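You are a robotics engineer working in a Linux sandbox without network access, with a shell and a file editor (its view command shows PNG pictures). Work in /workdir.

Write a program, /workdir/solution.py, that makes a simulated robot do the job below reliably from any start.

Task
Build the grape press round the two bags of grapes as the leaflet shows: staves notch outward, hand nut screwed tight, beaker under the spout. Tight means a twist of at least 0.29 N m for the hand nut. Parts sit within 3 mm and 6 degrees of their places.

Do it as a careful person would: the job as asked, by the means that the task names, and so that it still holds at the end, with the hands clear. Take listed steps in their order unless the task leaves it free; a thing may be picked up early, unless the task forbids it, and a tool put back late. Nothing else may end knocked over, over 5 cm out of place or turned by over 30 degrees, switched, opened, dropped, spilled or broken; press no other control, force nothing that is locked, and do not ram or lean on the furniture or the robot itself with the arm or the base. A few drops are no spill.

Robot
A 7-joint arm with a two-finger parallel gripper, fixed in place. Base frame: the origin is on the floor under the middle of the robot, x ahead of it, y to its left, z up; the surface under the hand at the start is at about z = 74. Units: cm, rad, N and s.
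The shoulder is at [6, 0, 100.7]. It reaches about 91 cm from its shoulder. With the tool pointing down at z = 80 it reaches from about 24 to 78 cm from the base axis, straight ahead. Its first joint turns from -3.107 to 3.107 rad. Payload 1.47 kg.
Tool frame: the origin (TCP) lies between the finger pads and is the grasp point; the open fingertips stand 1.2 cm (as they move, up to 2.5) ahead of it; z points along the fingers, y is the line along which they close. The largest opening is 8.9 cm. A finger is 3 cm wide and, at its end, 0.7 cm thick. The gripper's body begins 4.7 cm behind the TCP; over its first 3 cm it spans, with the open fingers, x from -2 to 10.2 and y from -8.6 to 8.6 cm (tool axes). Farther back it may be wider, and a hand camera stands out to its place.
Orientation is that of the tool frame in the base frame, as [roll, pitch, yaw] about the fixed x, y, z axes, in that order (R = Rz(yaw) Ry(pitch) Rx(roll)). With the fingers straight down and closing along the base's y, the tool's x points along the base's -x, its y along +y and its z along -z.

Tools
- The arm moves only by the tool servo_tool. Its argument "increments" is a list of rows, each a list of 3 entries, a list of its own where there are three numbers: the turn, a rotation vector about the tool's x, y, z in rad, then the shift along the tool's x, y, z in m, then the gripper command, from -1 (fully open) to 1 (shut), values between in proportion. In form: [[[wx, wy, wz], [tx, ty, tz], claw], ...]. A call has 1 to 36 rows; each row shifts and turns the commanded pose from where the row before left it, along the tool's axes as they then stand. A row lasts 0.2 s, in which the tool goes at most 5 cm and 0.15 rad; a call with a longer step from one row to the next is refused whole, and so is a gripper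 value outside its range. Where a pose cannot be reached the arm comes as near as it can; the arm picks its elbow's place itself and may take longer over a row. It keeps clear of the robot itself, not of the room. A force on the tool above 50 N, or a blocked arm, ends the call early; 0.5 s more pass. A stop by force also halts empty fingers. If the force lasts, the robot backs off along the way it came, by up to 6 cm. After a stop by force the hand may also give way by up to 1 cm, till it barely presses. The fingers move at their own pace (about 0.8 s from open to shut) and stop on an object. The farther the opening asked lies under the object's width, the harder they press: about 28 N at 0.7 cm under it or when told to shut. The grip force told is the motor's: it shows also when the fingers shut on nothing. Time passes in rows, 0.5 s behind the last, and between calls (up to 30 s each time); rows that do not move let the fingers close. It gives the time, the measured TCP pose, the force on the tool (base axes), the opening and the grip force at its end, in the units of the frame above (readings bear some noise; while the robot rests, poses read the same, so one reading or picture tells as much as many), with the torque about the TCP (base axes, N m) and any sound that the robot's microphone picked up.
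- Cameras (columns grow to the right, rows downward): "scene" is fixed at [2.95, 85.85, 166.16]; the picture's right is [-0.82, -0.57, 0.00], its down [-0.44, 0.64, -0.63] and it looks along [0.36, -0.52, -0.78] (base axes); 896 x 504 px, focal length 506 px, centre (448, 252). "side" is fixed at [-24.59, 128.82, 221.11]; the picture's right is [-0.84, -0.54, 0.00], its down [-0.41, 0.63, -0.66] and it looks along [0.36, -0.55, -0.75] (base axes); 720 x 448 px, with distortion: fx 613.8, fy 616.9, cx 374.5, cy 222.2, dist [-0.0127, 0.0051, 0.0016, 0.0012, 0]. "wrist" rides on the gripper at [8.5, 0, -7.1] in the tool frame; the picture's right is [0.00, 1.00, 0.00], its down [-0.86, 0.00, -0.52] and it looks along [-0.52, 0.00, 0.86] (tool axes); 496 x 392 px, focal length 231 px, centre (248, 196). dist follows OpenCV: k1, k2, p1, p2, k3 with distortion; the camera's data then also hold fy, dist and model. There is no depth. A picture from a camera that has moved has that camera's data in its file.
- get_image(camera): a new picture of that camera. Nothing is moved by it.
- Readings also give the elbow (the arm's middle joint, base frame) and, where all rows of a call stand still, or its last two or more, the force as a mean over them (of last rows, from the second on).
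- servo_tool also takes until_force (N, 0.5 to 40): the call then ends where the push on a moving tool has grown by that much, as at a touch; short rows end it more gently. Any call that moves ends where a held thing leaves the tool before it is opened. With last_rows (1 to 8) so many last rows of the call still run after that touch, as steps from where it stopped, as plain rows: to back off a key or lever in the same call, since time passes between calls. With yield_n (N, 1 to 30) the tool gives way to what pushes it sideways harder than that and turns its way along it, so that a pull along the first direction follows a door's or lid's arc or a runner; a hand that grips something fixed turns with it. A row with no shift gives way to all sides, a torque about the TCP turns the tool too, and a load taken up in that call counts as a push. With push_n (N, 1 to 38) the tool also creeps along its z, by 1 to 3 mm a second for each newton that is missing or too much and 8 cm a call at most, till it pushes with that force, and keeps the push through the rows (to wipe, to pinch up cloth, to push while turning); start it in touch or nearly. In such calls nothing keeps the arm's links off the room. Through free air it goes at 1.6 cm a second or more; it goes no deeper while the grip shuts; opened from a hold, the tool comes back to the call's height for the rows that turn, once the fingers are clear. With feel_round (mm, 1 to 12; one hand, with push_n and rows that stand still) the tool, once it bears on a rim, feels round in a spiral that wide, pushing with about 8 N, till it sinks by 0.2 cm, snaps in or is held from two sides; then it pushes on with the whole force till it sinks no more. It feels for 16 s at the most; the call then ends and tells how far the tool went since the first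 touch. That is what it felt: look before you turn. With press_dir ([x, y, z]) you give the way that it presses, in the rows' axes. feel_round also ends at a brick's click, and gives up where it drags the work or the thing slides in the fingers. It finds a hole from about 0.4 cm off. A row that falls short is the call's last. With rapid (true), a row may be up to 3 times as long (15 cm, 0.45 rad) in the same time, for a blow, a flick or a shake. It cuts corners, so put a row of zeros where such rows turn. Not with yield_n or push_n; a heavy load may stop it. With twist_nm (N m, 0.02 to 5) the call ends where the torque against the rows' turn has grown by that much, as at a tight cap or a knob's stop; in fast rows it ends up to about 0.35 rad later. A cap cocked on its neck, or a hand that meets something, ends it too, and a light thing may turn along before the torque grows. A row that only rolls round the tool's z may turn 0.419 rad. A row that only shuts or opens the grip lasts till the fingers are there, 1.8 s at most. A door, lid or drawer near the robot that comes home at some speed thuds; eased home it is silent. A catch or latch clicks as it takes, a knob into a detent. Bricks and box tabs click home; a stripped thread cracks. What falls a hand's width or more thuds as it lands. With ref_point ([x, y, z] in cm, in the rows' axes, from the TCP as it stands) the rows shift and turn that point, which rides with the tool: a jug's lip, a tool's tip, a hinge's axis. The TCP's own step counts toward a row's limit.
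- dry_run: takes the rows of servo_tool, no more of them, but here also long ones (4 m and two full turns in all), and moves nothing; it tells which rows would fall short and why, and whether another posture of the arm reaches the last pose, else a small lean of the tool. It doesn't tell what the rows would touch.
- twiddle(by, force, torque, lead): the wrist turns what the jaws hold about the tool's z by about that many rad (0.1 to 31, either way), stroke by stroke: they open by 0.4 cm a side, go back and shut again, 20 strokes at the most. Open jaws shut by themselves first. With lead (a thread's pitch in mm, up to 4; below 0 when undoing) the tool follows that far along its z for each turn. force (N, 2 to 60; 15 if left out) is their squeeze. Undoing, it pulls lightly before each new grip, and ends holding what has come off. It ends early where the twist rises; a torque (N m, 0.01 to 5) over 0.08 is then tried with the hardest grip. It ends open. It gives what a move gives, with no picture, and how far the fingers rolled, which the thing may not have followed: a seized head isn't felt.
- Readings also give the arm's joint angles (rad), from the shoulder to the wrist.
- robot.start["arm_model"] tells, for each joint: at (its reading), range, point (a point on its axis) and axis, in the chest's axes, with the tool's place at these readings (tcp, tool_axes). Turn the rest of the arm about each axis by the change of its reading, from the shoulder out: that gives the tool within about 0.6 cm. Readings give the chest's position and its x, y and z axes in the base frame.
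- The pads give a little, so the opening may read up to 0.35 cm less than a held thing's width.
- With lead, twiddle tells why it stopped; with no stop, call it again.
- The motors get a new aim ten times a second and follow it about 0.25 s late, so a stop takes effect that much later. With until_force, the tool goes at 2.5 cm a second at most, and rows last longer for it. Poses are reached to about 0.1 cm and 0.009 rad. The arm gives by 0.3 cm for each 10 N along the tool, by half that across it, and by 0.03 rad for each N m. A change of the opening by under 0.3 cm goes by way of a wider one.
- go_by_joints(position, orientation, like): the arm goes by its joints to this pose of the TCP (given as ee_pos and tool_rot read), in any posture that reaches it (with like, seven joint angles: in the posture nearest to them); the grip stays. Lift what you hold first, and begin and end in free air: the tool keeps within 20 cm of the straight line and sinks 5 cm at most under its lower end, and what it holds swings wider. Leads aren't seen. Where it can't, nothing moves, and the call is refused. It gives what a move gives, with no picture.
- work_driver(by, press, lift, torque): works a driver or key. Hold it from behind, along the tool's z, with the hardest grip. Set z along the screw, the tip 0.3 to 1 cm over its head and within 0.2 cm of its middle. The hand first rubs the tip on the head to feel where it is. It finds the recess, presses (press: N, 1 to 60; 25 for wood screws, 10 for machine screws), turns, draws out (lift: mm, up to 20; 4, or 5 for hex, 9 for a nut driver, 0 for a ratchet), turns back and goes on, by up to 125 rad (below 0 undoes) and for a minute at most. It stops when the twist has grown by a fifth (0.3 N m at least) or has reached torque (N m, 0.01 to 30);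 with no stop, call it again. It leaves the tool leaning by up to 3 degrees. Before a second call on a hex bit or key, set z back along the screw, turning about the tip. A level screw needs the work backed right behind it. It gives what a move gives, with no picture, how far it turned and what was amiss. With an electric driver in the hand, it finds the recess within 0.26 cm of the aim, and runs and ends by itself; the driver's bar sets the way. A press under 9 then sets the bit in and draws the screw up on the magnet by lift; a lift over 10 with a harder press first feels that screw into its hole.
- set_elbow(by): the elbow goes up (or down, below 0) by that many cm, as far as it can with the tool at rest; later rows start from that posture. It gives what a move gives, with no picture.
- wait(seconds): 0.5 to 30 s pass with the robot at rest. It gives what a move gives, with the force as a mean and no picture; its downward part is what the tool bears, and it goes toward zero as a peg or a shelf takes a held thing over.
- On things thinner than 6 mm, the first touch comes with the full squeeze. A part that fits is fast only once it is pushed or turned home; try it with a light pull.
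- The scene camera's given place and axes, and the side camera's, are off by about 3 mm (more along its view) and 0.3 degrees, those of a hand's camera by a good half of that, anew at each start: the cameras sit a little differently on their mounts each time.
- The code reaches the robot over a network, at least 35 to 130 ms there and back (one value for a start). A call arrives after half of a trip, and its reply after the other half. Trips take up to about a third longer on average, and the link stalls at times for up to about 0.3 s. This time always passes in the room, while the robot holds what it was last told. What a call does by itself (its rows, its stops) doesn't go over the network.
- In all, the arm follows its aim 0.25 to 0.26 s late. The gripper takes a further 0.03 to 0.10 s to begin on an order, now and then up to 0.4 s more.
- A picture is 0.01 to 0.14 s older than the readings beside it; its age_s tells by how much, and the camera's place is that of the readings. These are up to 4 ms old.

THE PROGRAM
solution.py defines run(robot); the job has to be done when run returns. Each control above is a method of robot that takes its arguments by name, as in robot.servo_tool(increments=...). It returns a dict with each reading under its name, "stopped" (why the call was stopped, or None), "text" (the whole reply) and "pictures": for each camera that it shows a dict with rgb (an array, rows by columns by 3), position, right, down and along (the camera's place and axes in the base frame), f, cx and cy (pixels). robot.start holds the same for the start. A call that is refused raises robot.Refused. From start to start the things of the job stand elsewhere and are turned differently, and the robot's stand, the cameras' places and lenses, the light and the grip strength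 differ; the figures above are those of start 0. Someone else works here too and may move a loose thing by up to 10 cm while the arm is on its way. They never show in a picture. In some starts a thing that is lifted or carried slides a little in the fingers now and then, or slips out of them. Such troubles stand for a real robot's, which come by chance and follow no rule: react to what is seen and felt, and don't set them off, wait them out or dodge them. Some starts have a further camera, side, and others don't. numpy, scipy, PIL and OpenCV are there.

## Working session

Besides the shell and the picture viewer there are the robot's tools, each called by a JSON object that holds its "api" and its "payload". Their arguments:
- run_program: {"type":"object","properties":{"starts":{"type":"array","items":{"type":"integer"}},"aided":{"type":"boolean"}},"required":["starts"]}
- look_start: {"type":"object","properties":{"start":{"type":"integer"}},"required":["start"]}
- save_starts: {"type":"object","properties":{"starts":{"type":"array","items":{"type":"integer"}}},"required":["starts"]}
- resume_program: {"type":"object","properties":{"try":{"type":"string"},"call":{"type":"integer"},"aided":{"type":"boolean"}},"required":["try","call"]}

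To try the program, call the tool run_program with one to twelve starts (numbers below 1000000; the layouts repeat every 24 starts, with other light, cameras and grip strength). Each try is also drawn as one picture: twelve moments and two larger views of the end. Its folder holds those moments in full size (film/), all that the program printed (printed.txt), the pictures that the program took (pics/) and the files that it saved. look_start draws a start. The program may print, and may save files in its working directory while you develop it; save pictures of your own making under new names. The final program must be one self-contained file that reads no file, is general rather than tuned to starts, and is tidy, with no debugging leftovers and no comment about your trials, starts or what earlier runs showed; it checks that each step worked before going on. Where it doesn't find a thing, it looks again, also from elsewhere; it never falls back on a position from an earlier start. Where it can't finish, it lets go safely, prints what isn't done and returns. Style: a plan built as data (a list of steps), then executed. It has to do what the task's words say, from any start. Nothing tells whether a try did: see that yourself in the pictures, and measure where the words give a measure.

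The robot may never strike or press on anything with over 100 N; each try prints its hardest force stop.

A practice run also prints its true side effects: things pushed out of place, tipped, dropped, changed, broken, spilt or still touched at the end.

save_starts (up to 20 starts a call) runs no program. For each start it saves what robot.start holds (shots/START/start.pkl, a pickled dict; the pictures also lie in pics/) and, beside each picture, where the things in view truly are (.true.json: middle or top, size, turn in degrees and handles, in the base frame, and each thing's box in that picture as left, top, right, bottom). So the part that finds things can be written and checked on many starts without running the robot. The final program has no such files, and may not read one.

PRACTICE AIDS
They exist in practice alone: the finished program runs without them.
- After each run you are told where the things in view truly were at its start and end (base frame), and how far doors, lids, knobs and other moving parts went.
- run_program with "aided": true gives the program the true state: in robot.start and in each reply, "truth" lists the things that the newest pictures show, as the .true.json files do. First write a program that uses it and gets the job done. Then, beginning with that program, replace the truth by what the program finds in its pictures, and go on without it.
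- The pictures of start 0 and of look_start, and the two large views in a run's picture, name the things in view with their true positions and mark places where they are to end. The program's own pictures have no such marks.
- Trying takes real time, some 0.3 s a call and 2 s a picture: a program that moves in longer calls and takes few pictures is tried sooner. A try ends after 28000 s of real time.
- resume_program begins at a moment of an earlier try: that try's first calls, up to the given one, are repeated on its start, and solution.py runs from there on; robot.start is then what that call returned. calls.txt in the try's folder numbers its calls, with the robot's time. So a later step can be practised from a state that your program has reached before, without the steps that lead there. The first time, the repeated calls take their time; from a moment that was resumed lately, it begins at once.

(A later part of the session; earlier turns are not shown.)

```bash
cd /workdir; cut -c1-200 runs/042_start33/printed.txt | sed -n 220,614p | grep -v 'PIC'
```

```text
  #159 go_by  t279 T[12.30 20.19 23.14] u2,2v y79.4 F[ 0.7 -1.  -1.9] o8.94  
  #161 go_by  t281 T[3.61 18.44 21.85] u290,62v y123.7 F[-0.3  0.1 -1.9] o8.94  
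  #163 go_by  t284 T[7.33 15.08 23.15] u2,2v y-168.1 F[-1.1 -0.3 -1.6] o8.94  
  #165 go_by  t317 T[-27.83 0.84 27.91] u-203,139v y98.9 F[-0.2 -0.5 -1.4] o8.94  
  #167 go_by  t319 T[-32.82 -2.36 28.41] u-202,143v y144.9 F[ 0.4 -0.1 -1.3] o8.94  
  #169 go_by  t321 T[4.33 -5.66 27.27] u-76,235v y176.2 F[ 0.3 -0.3 -0.7] o8.94  
  #171 go_by  t324 T[36.31 -6.14 29.67] u79,234v y-131.9 F[-1.   0.3 -1.2] o8.94  
  #173 go_by  t330 T[45.40 -2.52 27.45] u1,1v y-18.6 F[ 0.1  0.  -1.6] o8.94  
  #175 go_by  t332 T[17.38 2.38 27.41] u2,4v y18.0 F[ 0.  -0.1 -0.1] o8.94  
    found bag [-5.87 -24.83 1.15] u-38,299 y-179.1 0.41
  #177 go_by  t346 T[-6.08 -28.61 19.63] u-58,377v y-167.0 F[-0.1  0.2 -2. ] o8.94  
  #178 go_by  t347 T[-6.11 -28.65 15.02] u-55,377v y-167.2 F[ 0.1 -0.7 -1.2] o8.94  
  #180 go_by  t349 T[-1.74 -21.68 14.98] u-357,-124v y103.7 F[-0.5  0.1 -0.7] o8.94  
    pattern up 1.0: -15
    pattern up -1.0: -7
    examine bag: [-5.02 -22.65 8.09] u-6,-260v y-0.1 trust 0.23 lead 10 moved [7.32 3.1 ] each [0.19 0.22]
  !! Trouble the bag is not where it was
bag 1: the bag is not where it was
== bag 1 /4 (call 181, cpu 115)
  #182 go_by  t353 T[-0.78 -24.26 23.25] u2,1v y-10.7 F[ 0.3  0.4 -2.1] o8.94  
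  #184 go_by  t355 T[-1.38 -21.01 23.18] u3,-2v y34.4 F[-0.3 -0.3 -1.4] o8.94  
  #186 go_by  t358 T[-6.62 -12.28 20.15] u45,-382v y102.2 F[ 0.6 -0.3 -1.1] o8.94  
  #188 go_by  t359 T[-8.55 -21.03 23.23] u-1,4v y147.1 F[ 0.9 -0.9 -1.7] o8.94  
  #190 go_by  t362 T[-14.15 -29.10 20.49] u361,112v y-120.9 F[ 1.3 -0.7 -1.2] o8.94  
  #192 go_by  t364 T[-4.12 -27.63 23.19] u-4,1v y-78.1 F[-0.5  0.3 -1.4] o8.94  
  #194 go_by  t390 T[-32.79 -2.39 28.47] u-201,146v y144.9 F[-0.5  0.2 -1.5] o8.94  
  #196 go_by  t393 T[-33.12 -10.97 27.36] u-202,140v y-147.1 F[-0.3  0.9 -1.4] o8.94  
  #198 go_by  t398 T[11.68 -6.21 29.64] u-75,232v y-49.1 F[ 0.2  0.3 -1.2] o8.94  
  #200 go_by  t401 T[43.69 -5.77 27.28] u79,234v y3.0 F[ 0.4 -0.9 -1.9] o8.94  
  #202 go_by  t404 T[40.59 7.37 27.42] u-2,-1v y71.2 F[-0.2 -0.2 -2.6] o8.94  
  #204 go_by  t406 T[7.80 7.50 27.34] u4,-1v y107.9 F[ 0.8  0.5 -2. ] o8.94  
  #206 go_by  t419 T[5.19 9.84 25.12] u-136,-359v y50.5 F[ 1.2  0.  -1.8] o8.94  
  #208 go_by  t420 T[-0.52 4.24 28.15] u-4,-0v y96.8 F[-0.6  1.3 -1.9] o8.94  
  #210 go_by  t422 T[-10.35 3.95 25.29] u376,-67v y140.1 F[ 0.   0.2 -1.2] o8.94  
  #212 go_by  t424 T[-4.24 -0.47 28.19] u-3,1v y-173.2 F[ 0.4 -0.2 -1.7] o8.94  
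  #214 go_by  t426 T[-5.17 -9.95 25.25] u137,354v y-129.2 F[-0.1  0.5 -2.1] o8.94  
  #216 go_by  t428 T[0.52 -4.27 28.20] u-4,-0v y-83.1 F[-0.3 -0.1 -1.4] o8.94  
  #218 go_by  t435 T[10.26 -3.98 25.28] u-371,71v y-40.2 F[ 0.5 -0.1 -0.7] o8.94  
  #220 go_by  t436 T[4.31 0.50 28.19] u1,2v y6.8 F[ 0.8  0.5 -1.9] o8.94  
  #222 go_by  t470 T[30.01 15.38 13.94] u330,190v y124.5 F[ 0.1  0.  -1.8] o8.94  
  #224 go_by  t472 T[37.99 13.90 13.95] u-244,291v y35.1 F[ 0.  -0.9  0.5] o8.88  
    pattern up 1.0: 41
    pattern up -1.0: 11
    examine bag: [34.38 17.00 0.00] u-0,0 y-88.6 trust 0.59 lead 10 moved [0.03 0.  ] each [0.44 0.71]
    grip bag w 3.8 [34.45 14.16 5.65] u-6,259v y91.4 tip [2.21 0.   3.29] cost 1.97 way [[0.0, 0.0, 4.0]]
  #226 servo3  t476 T[37.98 13.90 13.95] u-244,291v y35.1 F[0.2 0.5 0.2] o5.38  
  #227 go_by  t478 T[34.47 13.00 11.04] u-5,255v y91.5 F[ 0.2 -1.   0.2] o5.38  
  #228 go_by  t479 T[34.49 13.05 10.06] u-6,255v y91.2 F[ 0.1  0.6 -0.5] o5.38  
  #230 servo10 u6 t482 T[34.40 14.09 5.67] u-7,254v y91.2 F[-1.5 -0.2  1.3] o5.38  
  #231 servo3  t483 T[34.47 14.15 5.88] u-4,261v y91.0 F[-2.1 -1.7  3. ] o3.63  
  #232 servo8 u14 t485 L[34.35 17.10 3.84] u1,6 y-88.8 F[-0.4  0.8 -0.9] o3.63  
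  #233 go_by  t486 L[34.30 17.10 8.48] u3,6 y-88.8 F[ 0.2 -0.2 -1.7] o3.63  
  #234 go_by  t487 L[34.32 17.05 8.55] u3,6 y-88.8 F[-0.2 -0.4 -1.8] o3.63  
    held: change [0.002, -0.005, 0.033, -0.0, 0.0, -0.003] 0.6133891457962305 [34.31 17.06 8.52] u2,6 y-88.6
    put bag [0.00 2.63 7.20] u-0,-0 y0.0
  #236 go_by  t490 L[0.06 4.17 13.21] u2,-1 y-0.0 F[-0.4  0.9 -1.6] o3.63  
    held: change [0.025, 0.001, -0.034, 0.0, -0.004, 0.001] 0.6058225202942675 [0.06 4.17 13.24] u-2,-1 y-0.0
  #238 servo7 u6 t493 L[-0.00 3.64 10.06] u-2,1 y-0.0 F[ 0.3  0.9 -1.6] o3.63  
  #239 servo3 u6 t494 L[-0.01 2.74 9.80] u-2,-1 y-0.0 F[ 0.2 -0.3 -0.5] o3.63  
    held: change [0.012, -0.001, -0.002, 0.0, 0.001, -0.001] 0.655550965398342 [-0.02 2.74 9.81] u-1,-1 y-0.0
  #241 servo1 u10 t496 L[0.00 2.74 9.76] u-1,-1 y-0.0 F[-0.3  0.1 -1.4] o3.63  
  #242 servo22 u8 t499 L[-0.02 2.73 8.16] u9,-0 y-0.4 F[-0.1 -0.5 -1.8] o3.63 STOP stopped in row 15: touch 
  #243 servo3  t500 T[2.94 2.73 14.01] u-270,1v y179.7 F[-0.7  0.  -1.8] o3.63  
  #244 servo3  t502 T[3.01 2.66 14.03] u-270,1v y179.7 F[ 0.1 -0.6 -0.8] o4.06  
  #245 servo8 u14 t504 T[2.97 2.70 18.08] u-268,1v y179.7 F[ 0.1 -0.5 -0.2] o4.06  
  #246 servo5 u14 t506 T[2.88 4.18 20.02] u-268,1v y179.7 F[ 0.1 -0.3 -0.4] o4.06  
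== bag 1 /5 (call 246, cpu 224)
  #247 go_by  t507 T[2.91 4.20 26.26] u-268,3v y179.7 F[-0.2 -0.4  0.9] o4.06  
  #248 go_by  t509 T[-3.88 7.77 26.82] u367,-81v y-107.1 F[-0.2 -0.1  0.2] o4.06  
  #249 go_by  t510 T[-3.96 7.78 23.85] u369,-80v y-107.0 F[-0.8 -0.4  0. ] o4.06  
  #251 go_by  t511 T[-3.96 7.79 26.77] u371,-80v y-106.7 F[-0.3  0.9  0.4] o4.06  
  #252 go_by  t516 T[3.68 4.98 26.53] u-262,-137v y51.3 F[ 0.5 -0.8  0.3] o4.06  
  #253 go_by  t517 T[3.67 4.96 22.29] u-262,-138v y51.3 F[ 0.   0.4 -0.7] o4.06  
    pattern up 1.0: 31
    pattern up -1.0: -3
    examine bag: [-0.16 2.61 7.12] u6,13 y0.8 trust 0.82 lead 10 moved [1.05 0.02] each [0.83 0.78]
== bag 2 /1 (call 254, cpu 226)
  !! Trouble no bag is to be seen
bag 2: no bag is to be seen
== bag 2 /7 (call 254, cpu 226)
  #255 go_by  t518 T[3.64 4.98 26.56] u-262,-135v y51.4 F[-0.1 -0.4  0.3] o4.06  
  #256 go_by  t519 T[-6.72 -12.35 26.42] u43,-377v y102.0 F[-0.3  0.4  0.5] o4.06  
  #257 go_by  t520 T[-6.67 -12.27 20.10] u46,-378v y102.1 F[ 0.6 -0.2  0.7] o4.06  
  #259 go_by  t522 T[-8.60 -21.07 23.21] u-2,3v y147.1 F[-0.2  1.  -0.7] o4.06  
  #261 go_by  t524 T[-15.30 -27.89 20.15] u361,109v y-144.4 F[0.4 0.3 0.4] o4.06  
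  #263 go_by  t526 T[-5.84 -27.60 23.21] u-1,2v y-100.9 F[-0.5  0.1 -0.2] o4.06  
  #265 go_by  t528 T[-2.59 -27.00 23.16] u-4,-0v y-55.6 F[ 0.3 -0.8 -0.5] o4.06  
  #267 go_by  t534 T[-1.48 -21.03 23.26] u1,-1v y34.1 F[ 0.3 -0.8  0.3] o4.06  
  #269 go_by  t546 T[-30.70 -10.62 27.45] u5,-1v y-80.2 F[ 0.   0.  -1.2] o4.06  
  #271 go_by  t548 T[-15.05 -4.32 24.95] u-551,42v y165.4 F[-0.4  0.1  0.4] o4.06  
  #273 go_by  t552 T[18.13 1.74 29.15] u-280,-93v y86.4 F[0.6 0.4 0.1] o4.06  
  #275 go_by  t554 T[37.36 7.79 27.38] u1,-2v y93.8 F[ 0.3  0.  -0.2] o4.06  
  #277 go_by  t557 T[30.21 -0.46 27.40] u1,0v y-176.3 F[ 1.   0.2 -0.3] o4.06  
  #279 go_by  t560 T[4.14 -4.99 27.35] u-2,1v y-139.4 F[ 0.3  0.3 -0.7] o4.06  
  #281 go_by  t569 T[-11.07 0.84 25.17] u372,-68v y-171.9 F[-0.5  0.   0.6] o4.06  
  #283 go_by  t571 T[-1.89 -4.69 28.06] u-120,215v y-172.6 F[-1.2  0.6  0. ] o4.06  
  #285 go_by  t573 T[-1.98 -10.88 25.30] u137,358v y-81.3 F[-0.2  0.2 -0.5] o4.06  
  #287 go_by  t576 T[8.72 0.98 28.80] u-375,67v y-105.5 F[-0.7  0.9  0.6] o4.06  
  #289 go_by  t581 T[11.23 -0.79 25.14] u-374,68v y8.2 F[-1.  -1.2 -0.3] o4.06  
  #291 go_by  t583 T[1.91 4.67 28.01] u125,-217v y7.5 F[0.  0.1 0.2] o4.06  
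  #293 go_by  t586 T[2.10 10.79 25.21] u-136,-354v y98.6 F[ 0.7 -0.5 -0.3] o4.06  
  #295 go_by  t588 T[-3.36 2.68 28.21] u0,3v y142.0 F[-0.6 -0.3  0.6] o4.06  
  !! Trouble no bag is to be seen
bag 2: no bag is to be seen
== bag 2 /13 (call 296, cpu 281)
  #297 go_by  t620 T[-15.26 -27.91 20.22] u366,111v y-144.2 F[ 0.3 -0.3 -0.2] o4.06  
  #299 go_by  t622 T[-5.85 -27.64 23.18] u-2,0v y-100.9 F[ 0.6  0.  -0.2] o4.06  
  #301 go_by  t624 T[-2.56 -26.95 23.16] u2,4v y-55.6 F[-0.3 -0.4 -0.3] o4.06  
  #303 go_by  t630 T[-1.45 -21.04 23.23] u1,-1v y34.5 F[0.5 0.6 1. ] o4.06  
  #305 go_by  t633 T[-2.77 -14.52 21.42] u-166,-245v y103.0 F[0.  0.2 0.7] o4.06  
  #307 go_by  t634 T[-8.60 -21.05 23.16] u-3,-0v y146.8 F[-0.1  0.1 -0.2] o4.06  
  #309 go_by  t642 T[-25.36 1.15 27.37] u-0,4v y32.2 F[0.2 0.2 0.7] o4.06  
  #311 go_by  t645 T[-30.52 -0.30 28.39] u-201,141v y121.6 F[-1.   0.3  0.4] o4.06  
  #313 go_by  t648 T[2.98 3.56 27.35] u-2,-1v y153.0 F[ 0.3 -0.1 -0.5] o4.06  
  #315 go_by  t650 T[30.87 -3.39 27.36] u-1,-2v y-153.5 F[ 0.6  0.4 -0.3] o4.06  
  #317 go_by  t656 T[41.31 -6.99 27.36] u-3,3v y-63.7 F[-1.   0.6 -0.3] o4.06  
  #319 go_by  t658 T[16.82 -3.58 27.37] u-1,1v y-27.0 F[ 0.2 -0.6  1. ] o4.06  
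  #321 go_by  t671 T[7.84 -9.30 24.46] u-480,276v y-108.1 F[ 0.1 -0.4  0.7] o4.06  
  #323 go_by  t674 T[11.99 -7.20 25.60] u-477,270v y140.1 F[0.8 0.2 0.1] o4.06  
  #325 go_by  t677 T[10.68 0.84 25.50] u-374,66v y31.3 F[-0.9 -0.3 -0.7] o4.06  
  #327 go_by  t679 T[1.21 4.19 28.22] u-1,2v y74.5 F[-0.1  0.2  0.1] o4.06  
  #329 go_by  t681 T[-2.71 8.36 26.62] u125,-217v y96.1 F[0.7 0.3 1.7] o4.06  
  #331 go_by  t683 T[-4.12 1.21 28.24] u2,-0v y164.5 F[-0.3 -0.1 -0.1] o4.06  
  #333 go_by  t684 T[-9.05 -3.22 26.09] u260,143v y-174.0 F[0.1 0.7 0.6] o4.06  
  #335 go_by  t687 T[-1.18 -4.11 28.20] u1,5v y-105.5 F[ 0.  -0.4 -0.1] o4.06  
  !! Trouble no bag is to be seen
bag 2: no bag is to be seen
== bag 2 /19 (call 336, cpu 328)
  #337 go_by  t718 T[-2.63 -27.02 23.17] u1,1v y-55.7 F[ 0.6 -1.5 -0.3] o4.06  
  #339 go_by  t725 T[-0.81 -22.61 23.22] u-2,-0v y12.1 F[-0.5 -0.1  0.7] o4.06  
  #341 go_by  t728 T[-1.18 -14.58 21.18] u-162,-247v y80.4 F[-0.1 -0.5 -1.3] o4.06  
  #343 go_by  t729 T[-8.62 -21.03 23.22] u-4,2v y146.9 F[-0.1 -0.1  0.3] o4.06  
  #345 go_by  t731 T[-15.90 -26.29 20.13] u365,116v y-168.7 F[ 0.5 -0.2 -0.3] o4.06  
  #347 go_by  t734 T[-5.87 -27.64 23.22] u-3,1v y-100.6 F[ 0.5  0.7 -0.5] o4.06  
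  #349 go_by  t741 T[-32.81 -2.37 28.50] u-197,140v y144.8 F[-0.2 -0.2  0.1] o4.06  
  #351 go_by  t742 T[-34.22 -8.17 27.97] u-202,141v y-169.2 F[ 1.1  0.1 -0.3] o4.06  
  #353 go_by  t746 T[9.37 -7.80 27.40] u-0,2v y-94.8 F[ 0.3 -0.6  0.1] o4.06  
  #355 go_by  t752 T[43.85 -5.16 27.37] u-1,-1v y-41.3 F[-0.5  0.1 -0.1] o4.06  
  #357 go_by  t754 T[43.16 5.88 27.44] u-3,2v y48.6 F[ 0.9 -0.1 -0.1] o4.06  
  #359 go_by  t756 T[10.62 7.74 27.35] u1,4v y85.5 F[ 0.4  0.4 -1.2] o4.06  
    found bag [28.84 18.04 3.26] u54,-992 y1.0 0.5
  #361 go_by  t763 T[24.75 13.24 14.64] u317,212v y129.1 F[ 0.3  1.  -0.1] o4.06  
  #363 go_by  t766 T[32.92 12.51 14.63] u-269,273v y40.0 F[ 0.1 -0.8  0.5] o4.06  
    pattern up 0.2: -9
    pattern up -0.2: -4
    examine bag: [29.06 12.49 3.95] u-56,986v y-179.9 trust 0.49 lead 10 moved [5.6  3.13] each [0.57 0.4 ]
  #365 go_by  t768 T[24.65 13.43 14.56] u314,216v y129.3 F[ 0.8 -0.3 -0.2] o4.06  
  #367 go_by  t770 T[32.83 12.65 14.58] u-272,269v y40.2 F[ 0.4 -0.4  0.4] o4.06  
    pattern up -0.2: -4
    pattern up 0.2: -9
    examine bag: [29.10 12.52 3.96] u-53,984v y179.7 trust 0.48 lead 10 moved [0.05 0.02] each [0.57 0.38]
    grip bag w 5.8 [29.12 15.47 3.96] u-324,-177v y-0.3 tip [-0.   -1.66  2.9 ] cost 0.19 way [[0.0, 0.0, 4.0]]
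  #369 servo3  t776 T[32.77 12.62 14.54] u-271,269v y40.1 F[ 0.8 -0.3  0.3] o7.4  
  #370 go_by  t778 T[30.59 16.30 11.30] u-327,-179v y-0.7 F[ 0.  -0.3  0.1] o7.4  
  #371 go_by  t779 T[30.57 16.30 8.10] u-327,-178v y-0.5 F[ 0.   0.5 -0.7] o7.4  
  !! Trouble the bag has moved
bag 2: the bag has moved
== bag 2 /20 (call 372, cpu 344)
  #373 go_by  t780 T[30.52 16.30 11.35] u-327,-178v y-0.5 F[-0.1 -0.6  0.2] o7.4  
  #374 go_by  t782 T[24.64 13.43 14.53] u316,218v y129.5 F[0.  0.2 0.3] o7.4  
  #376 go_by  t784 T[32.94 12.67 14.49] u-270,271v y39.9 F[-0.3 -0.3  0. ] o7.4  
    pattern up -0.2: -4
    pattern up 0.2: -9
    examine bag: [29.09 12.51 3.91] u-57,984v y179.9 trust 0.50 lead 10 moved [0.05 0.  ] each [0.58 0.4 ]
    grip bag w 5.8 [28.96 15.51 4.30] u-70,-170v y-177.5 tip [-0.32 -1.27  2.9 ] cost 0.24 way [[0.0, 0.0, 4.0]]
  #378 servo3  t789 T[32.90 12.67 14.48] u-270,270v y40.1 F[-0.2 -0.5  0.2] o7.4  
  #379 go_by  t792 T[29.27 16.32 11.10] u-66,-170v y-177.5 F[ 0.7  0.2 -0.1] o7.4  
  #380 go_by  t793 T[29.27 16.26 8.66] u-67,-170v y-177.6 F[-0.5 -0.5 -0.8] o7.4  
  #382 servo10 u6 t796 T[28.99 15.49 4.21] u-67,-172v y-177.6 F[ 0.1 -0.7 -0.7] o7.4  
  #383 servo3  t798 T[29.03 15.58 4.30] u-73,-172v y-177.5 F[ 2.4 -1.3  1.2] o6.03  
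  #384 servo8 u14 t800 L[29.04 12.52 7.93] u-59,984v y180.0 F[ 0.   0.8 -1. ] o6.03  
  #385 go_by  t801 L[29.00 12.52 12.66] u-59,984v y-180.0 F[-0.5 -0.3 -0.8] o6.03  
  #386 go_by  t802 L[29.00 12.54 12.64] u-59,984v y180.0 F[-0.5 -0.3 -1. ] o6.03  
    held: change [-0.034, -0.003, 0.851, -0.001, -0.003, -0.001] 0.3787956779318871 [28.98 12.39 11.80] u-60,984v y-179.9
    put bag [31.26 7.06 3.01] u946,323 y108.9
  #388 go_by  t803 L[28.99 12.40 12.64] u-60,984v y-179.9 F[-0.9 -0.4 -1.7] o6.03  
  #389 go_by  t804 L[29.79 9.74 11.87] u492,853v y148.4 F[-0.5  0.2 -0.9] o5.99  
TEST drop bag [29.79 9.74 11.87] u492,853v y148.4
  #390 servo3  t806 L[29.81 9.73 11.87] u494,851v y148.2 F[-0.9 -0.1  0.1] o6.21  
  #391 servo3  t807 L[29.81 9.73 11.87] u494,851v y148.2 F[-0.1  1.   0.2] o6.21  
  #392 servo3  t809 L[29.81 9.73 11.87] u494,851v y148.2 F[ 1.   0.8 -0.5] o0.01  
  #393 servo3  t810 T[31.27 12.55 13.08] u-2,-206v y150.8 F[-1.2 -0.7  0.5] o0.01  
  #394 servo3  t812 T[31.27 12.55 13.08] u-2,-206v y150.8 F[-0.1  0.5 -0.7] o6.09  
  !! Trouble the part slipped out of the fingers
bag 2: the part slipped out of the fingers
== bag 2 /21 (call 394, cpu 348)
  #395 go_by  t814 T[39.05 15.43 21.85] u-292,43v y60.3 F[-0.1  2.2 -1.1] o6.09  
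  #397 go_by  t816 T[30.25 16.69 23.20] u2,5v y104.7 F[0.3 0.  0.1] o6.09  
  #399 go_by  t818 T[21.50 13.93 21.00] u293,-42v y172.3 F[-0.1 -0.3  0.2] o6.09  
  #401 go_by  t820 T[27.88 9.98 23.29] u-0,0v y-142.6 F[ 0.4 -0.1 -0.2] o6.09  
  #403 go_by  t826 T[32.66 0.36 19.38] u68,474v y-49.3 F[0.1 0.9 0.3] o6.09  
  #405 go_by  t828 T[35.55 11.92 23.20] u2,1v y-8.0 F[ 0.3 -0.1 -0.6] o6.09  
    STIRRED block [24.32 13.03 0.93] u-19,219 y-83.5
    found block [17.08 14.59 -0.17] u63,18 y-78.8 0.73
    found bag [31.66 10.62 3.81] u212,888v y-9.2 0.73
  #407 go_by  t836 T[13.33 11.84 12.00] u263,274v y141.4 F[-0.2  0.6 -0.8] o6.09  
  #409 go_by  t838 T[21.51 12.77 12.01] u-315,211v y51.8 F[-0.1  0.4  1.1] o6.09  
    examine block: [18.21 14.78 1.00] u-980,-200v y-78.5 trust 0.82 lead 1 moved [1.64 1.64] each [0.8  0.82]
  #411 go_by  t841 T[27.94 11.53 13.71] u325,199v y125.9 F[-1.  -0.2 -0.3] o6.09  
  #413 go_by  t843 T[35.93 10.23 13.71] u-249,285v y36.5 F[0.4 0.7 0.3] o6.09  
    pattern up -0.4: 60
    pattern up 0.4: 23
    examine bag: [31.66 10.64 3.72] u213,896v y-9.4 trust 0.77 lead 10 moved [0.09 0.02] each [0.79 0.73]
  #415 go_by  t846 T[27.93 11.55 13.68] u328,195v y125.9 F[ 0.7 -0.7  0.2] o6.09  
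  #417 go_by  t848 T[36.02 10.28 13.67] u-250,288v y36.4 F[-0.1 -0.3  0. ] o6.09  
    pattern up -0.4: 60
    pattern up 0.4: 20
    examine bag: [31.64 10.61 3.71] u216,897v y-9.6 trust 0.81 lead 10 moved [0.04 0.01] each [0.81 0.78]
    grip bag w 5.8 [32.15 13.78 3.85] u80,-410v y170.4 tip [0.  0.8 2.9] cost 0.21 way [[0.0, 0.0, 4.0]]
  #419 servo3  t854 T[36.00 10.28 13.66] u-251,288v y36.4 F[-0.6 -0.5 -0.3] o7.36  
  #420 go_by  t857 T[31.80 15.59 11.96] u80,-409v y170.7 F[-0.2  0.  -0.3] o7.36  
  #421 go_by  t858 T[31.85 15.68 7.99] u81,-410v y170.4 F[ 0.8 -1.3  0. ] o7.36  
  #423 servo9 u6 t860 T[32.09 13.79 3.90] u85,-415v y170.5 F[-0.1 -0.8  0.7] o7.36  
  #424 servo3  t862 T[32.11 13.86 3.94] u76,-419v y170.1 F[0.2 1.4 3. ] o5.85  
  #425 servo9 u14 t864 L[31.73 10.60 7.61] u220,892v y-9.8 F[ 0.3 -0.2 -0.7] o5.85  
  #426 go_by  t866 L[31.77 10.61 12.29] u220,892v y-9.8 F[-0.4 -0.2 -1.2] o5.85  
  #427 go_by  t867 L[31.77 10.61 12.31] u220,892v y-9.8 F[ 0.1 -0.1 -1.9] o5.85  
    held: change [-0.027, -0.011, 0.057, 0.001, -0.013, -0.005] 0.7763340671223966 [31.81 10.57 12.27] u215,893v y-9.2
    put bag [26.08 8.17 3.01] u663,-749 y-138.5
  #429 go_by  t870 L[26.10 8.15 10.35] u661,-750 y-138.6 F[ 0.2  0.1 -1.9] o5.85  
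  #430 go_by  t871 L[26.04 8.19 7.95] u663,-749 y-138.5 F[-0.7  0.  -0.8] o5.85  
    held: change [-0.049, -0.006, 0.053, 0.002, -0.009, 0.003] 0.7975078307089626 [26.01 8.17 7.90] u660,-751v y-138.7
  #432 servo4 u6 t874 L[26.01 8.21 6.06] u660,-751v y-138.7 F[ 0.   0.  -1.1] o5.85  
    held: change [-0.002, 0.014, -0.004, -0.002, -0.001, -0.003] 0.7409064156717449 [26.02 8.20 6.06] u663,-749 y-138.5
  #434 servo1 u10 t875 L[26.03 8.18 5.99] u663,-749 y-138.5 F[-0.5  0.4 -2.8] o5.85  
  #435 servo25 u8 t880 L[26.22 8.29 2.82] u661,-750v y-138.6 F[-0.2 -0.3 -0.9] o5.8 STOP stopped in row 23: touch 
  #436 servo3  t881 T[28.14 6.14 4.43] u16,14v y41.1 F[ 0.3 -0.9 -0.4] o5.85  
  #437 servo3  t882 T[28.13 6.15 4.43] u19,18v y41.2 F[ 0.7 -0.7  0.6] o6.08  
  #438 servo8 u14 t885 T[28.07 6.15 8.49] u19,18v y41.2 F[-0.1 -0.1 -0.6] o6.08  
  #439 servo2 u14 t886 T[28.12 6.14 9.43] u19,18v y41.2 F[-0.1  0.2 -0.5] o6.08  
== bag 2 /22 (call 439, cpu 360)
  #440 go_by  t886 T[28.06 6.14 10.65] u19,18v y41.2 F[0.3 0.4 0.3] o6.08  
  #441 go_by  t888 T[23.91 4.19 13.93] u317,216v y129.5 F[ 0.2 -0.6  0.1] o6.08  
  #443 go_by  t891 T[32.02 3.41 13.91] u-272,268v y40.1 F[-0.5  0.3 -0.8] o6.08  
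    pattern up -0.0: 56
    pattern up 0.0: 22
    examine bag: [26.06 8.13 2.96] u653,-757v y-139.4 trust 0.75 lead 10 moved [0.26 0.17] each [0.75 0.74]
    grip bag w 8.55 [27.89 5.52 4.61] u-624,620v y117.0 tip [ 0.25 -1.05  1.86] cost 1.30 way [[0.0, 0.0, 4.0]]
  #445 servo3  t896 T[31.98 3.41 13.90] u-271,266v y40.4 F[ 0.3  0.1 -0.5] o8.9  
  #446 go_by  t900 T[30.70 2.76 11.11] u-624,617v y116.9 F[ 0.4 -0.4  0.3] o8.9  
  #447 go_by  t902 T[30.57 2.68 6.76] u-624,616v y116.9 F[-0.4  0.4  0.1] o8.9  
  #449 servo9 u6 t905 T[27.79 5.51 4.64] u-624,628v y116.1 F[ 0.1 -1.3 -0.2] o8.9  
  #450 servo3  t906 T[27.80 5.49 4.65] u-626,626v y115.9 F[0.  0.1 0.1] o8.51  
  #451 servo8 u14 t908 L[26.02 8.07 6.89] u648,-761v y-139.9 F[-0.9  0.6 -0.5] o8.51  
  #452 go_by  t909 L[26.00 8.06 10.53] u649,-760v y-139.8 F[-0.1  0.5 -1. ] o8.51  
  #453 go_by  t910 L[26.08 8.14 10.56] u649,-760v y-139.8 F[ 1.2  1.2 -2.1] o8.51  
    held: change [-0.204, 0.009, 0.179, 0.008, -0.022, -0.012] 0.8018736249404853 [26.01 8.14 10.26] u662,-750v y-138.7
    put bag [26.00 -4.00 1.11] u-0,0 y125.8
  !! Trouble the robot refused: it found no way there; nothing moved
  #455 servo2  t912 L[24.72 7.26 10.17] u649,-760 y-139.6 F[ 0.3 -0.1 -0.9] o8.51  
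  #456 servo2  t913 L[23.77 6.33 10.03] u625,-770 y-142.7 F[-0.5 -0.4 -1.1] o8.51  
  #457 servo2  t914 L[22.83 5.18 9.75] u606,-758 y-147.5 F[-1.3 -0.4 -1.6] o8.51  
  #458 servo2  t915 L[22.29 3.94 9.42] u578,-729 y-155.3 F[ 0.2  0.4 -1.3] o8.51  
  #459 servo2  t916 L[22.06 2.59 9.21] u538,-682 y-166.7 F[-0.1 -0.5 -1.8] o8.51  
  #460 servo2  t917 L[22.02 1.24 8.91] u487,-607 y179.8 F[ 0.4 -0.2 -2.2] o8.51  
  #461 servo2  t918 L[22.30 0.00 8.77] u417,-513 y165.9 F[ 0.   0.5 -1.1] o8.51  
  #462 servo2  t919 L[22.91 -1.23 8.53] u330,-400 y153.7 F[ 0.   1.  -0.8] o8.51  
  #463 servo2  t920 L[23.75 -2.25 8.43] u225,-273 y143.1 F[ 1.  -0.5 -1.1] o8.51  
  #464 servo2  t921 L[24.77 -3.16 8.38] u115,-139 y134.2 F[-0.3  0.5 -1.6] o8.51  
  #465 servo2  t922 L[26.08 -3.89 8.57] u1,5 y125.9 F[-0.6 -0.3 -0.7] o8.51  
  #466 go_by  t923 L[26.01 -3.99 6.09] u3,5 y126.0 F[ 0.   1.1 -1.2] o8.51  
    held: change [-0.021, 0.005, 0.032, -0.001, -0.001, -0.004] 0.8296842600828074 [25.98 -4.01 6.07] u4,4 y126.2
  #468 servo4 u6 t925 L[25.99 -3.97 4.11] u2,2 y125.7 F[-0.7 -0.1 -1.9] o8.51  
    held: change [0.003, -0.003, -0.002, -0.0, 0.002, -0.002] 0.7856982022185443 [26.00 -3.97 4.10] u0,1 y125.8
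  #470 servo1 u10 t926 L[25.97 -3.99 3.96] u0,1 y125.7 F[ 0.2 -0.9 -1.3] o8.51  
  #471 servo25 u8 t931 L[25.94 -4.00 1.10] u-0,2 y125.8 F[ 0.9 -0.3 -0.5] o8.51 STOP stopped in row 23: touch 
  #472 servo3  t932 T[27.62 -2.82 4.26] u-451,-161v y17.3 F[ 0.5  0.  -0.6] o8.51  
  #473 servo3  t934 T[27.68 -2.89 4.25] u-451,-161v y17.3 F[ 0.   1.7 -0.7] o8.89  
  #474 servo9 u14 t936 T[27.68 -2.89 8.23] u-451,-159v y17.3 F[-0.1  0.1 -0.3] o8.89  
  #475 servo3 u14 t937 T[27.64 -2.90 9.14] u-451,-160v y17.3 F[ 0.1  0.4 -0.5] o8.89  
  #476 servo11 u15 t946 T[27.68 -3.06 30.14] u-451,-160v y17.3 F[-0.4 -0.1 -0.2] o8.89  
Not done: bag 2, stave 1, stave 2, stave 3, stave 4, stave 5, stave 6, stave 7, stave 8, hoop, half plate 1, half plate 2, block 1, block 2, disc, washer, hand nut
cpu 365                                                                                                                                                                                                 
```

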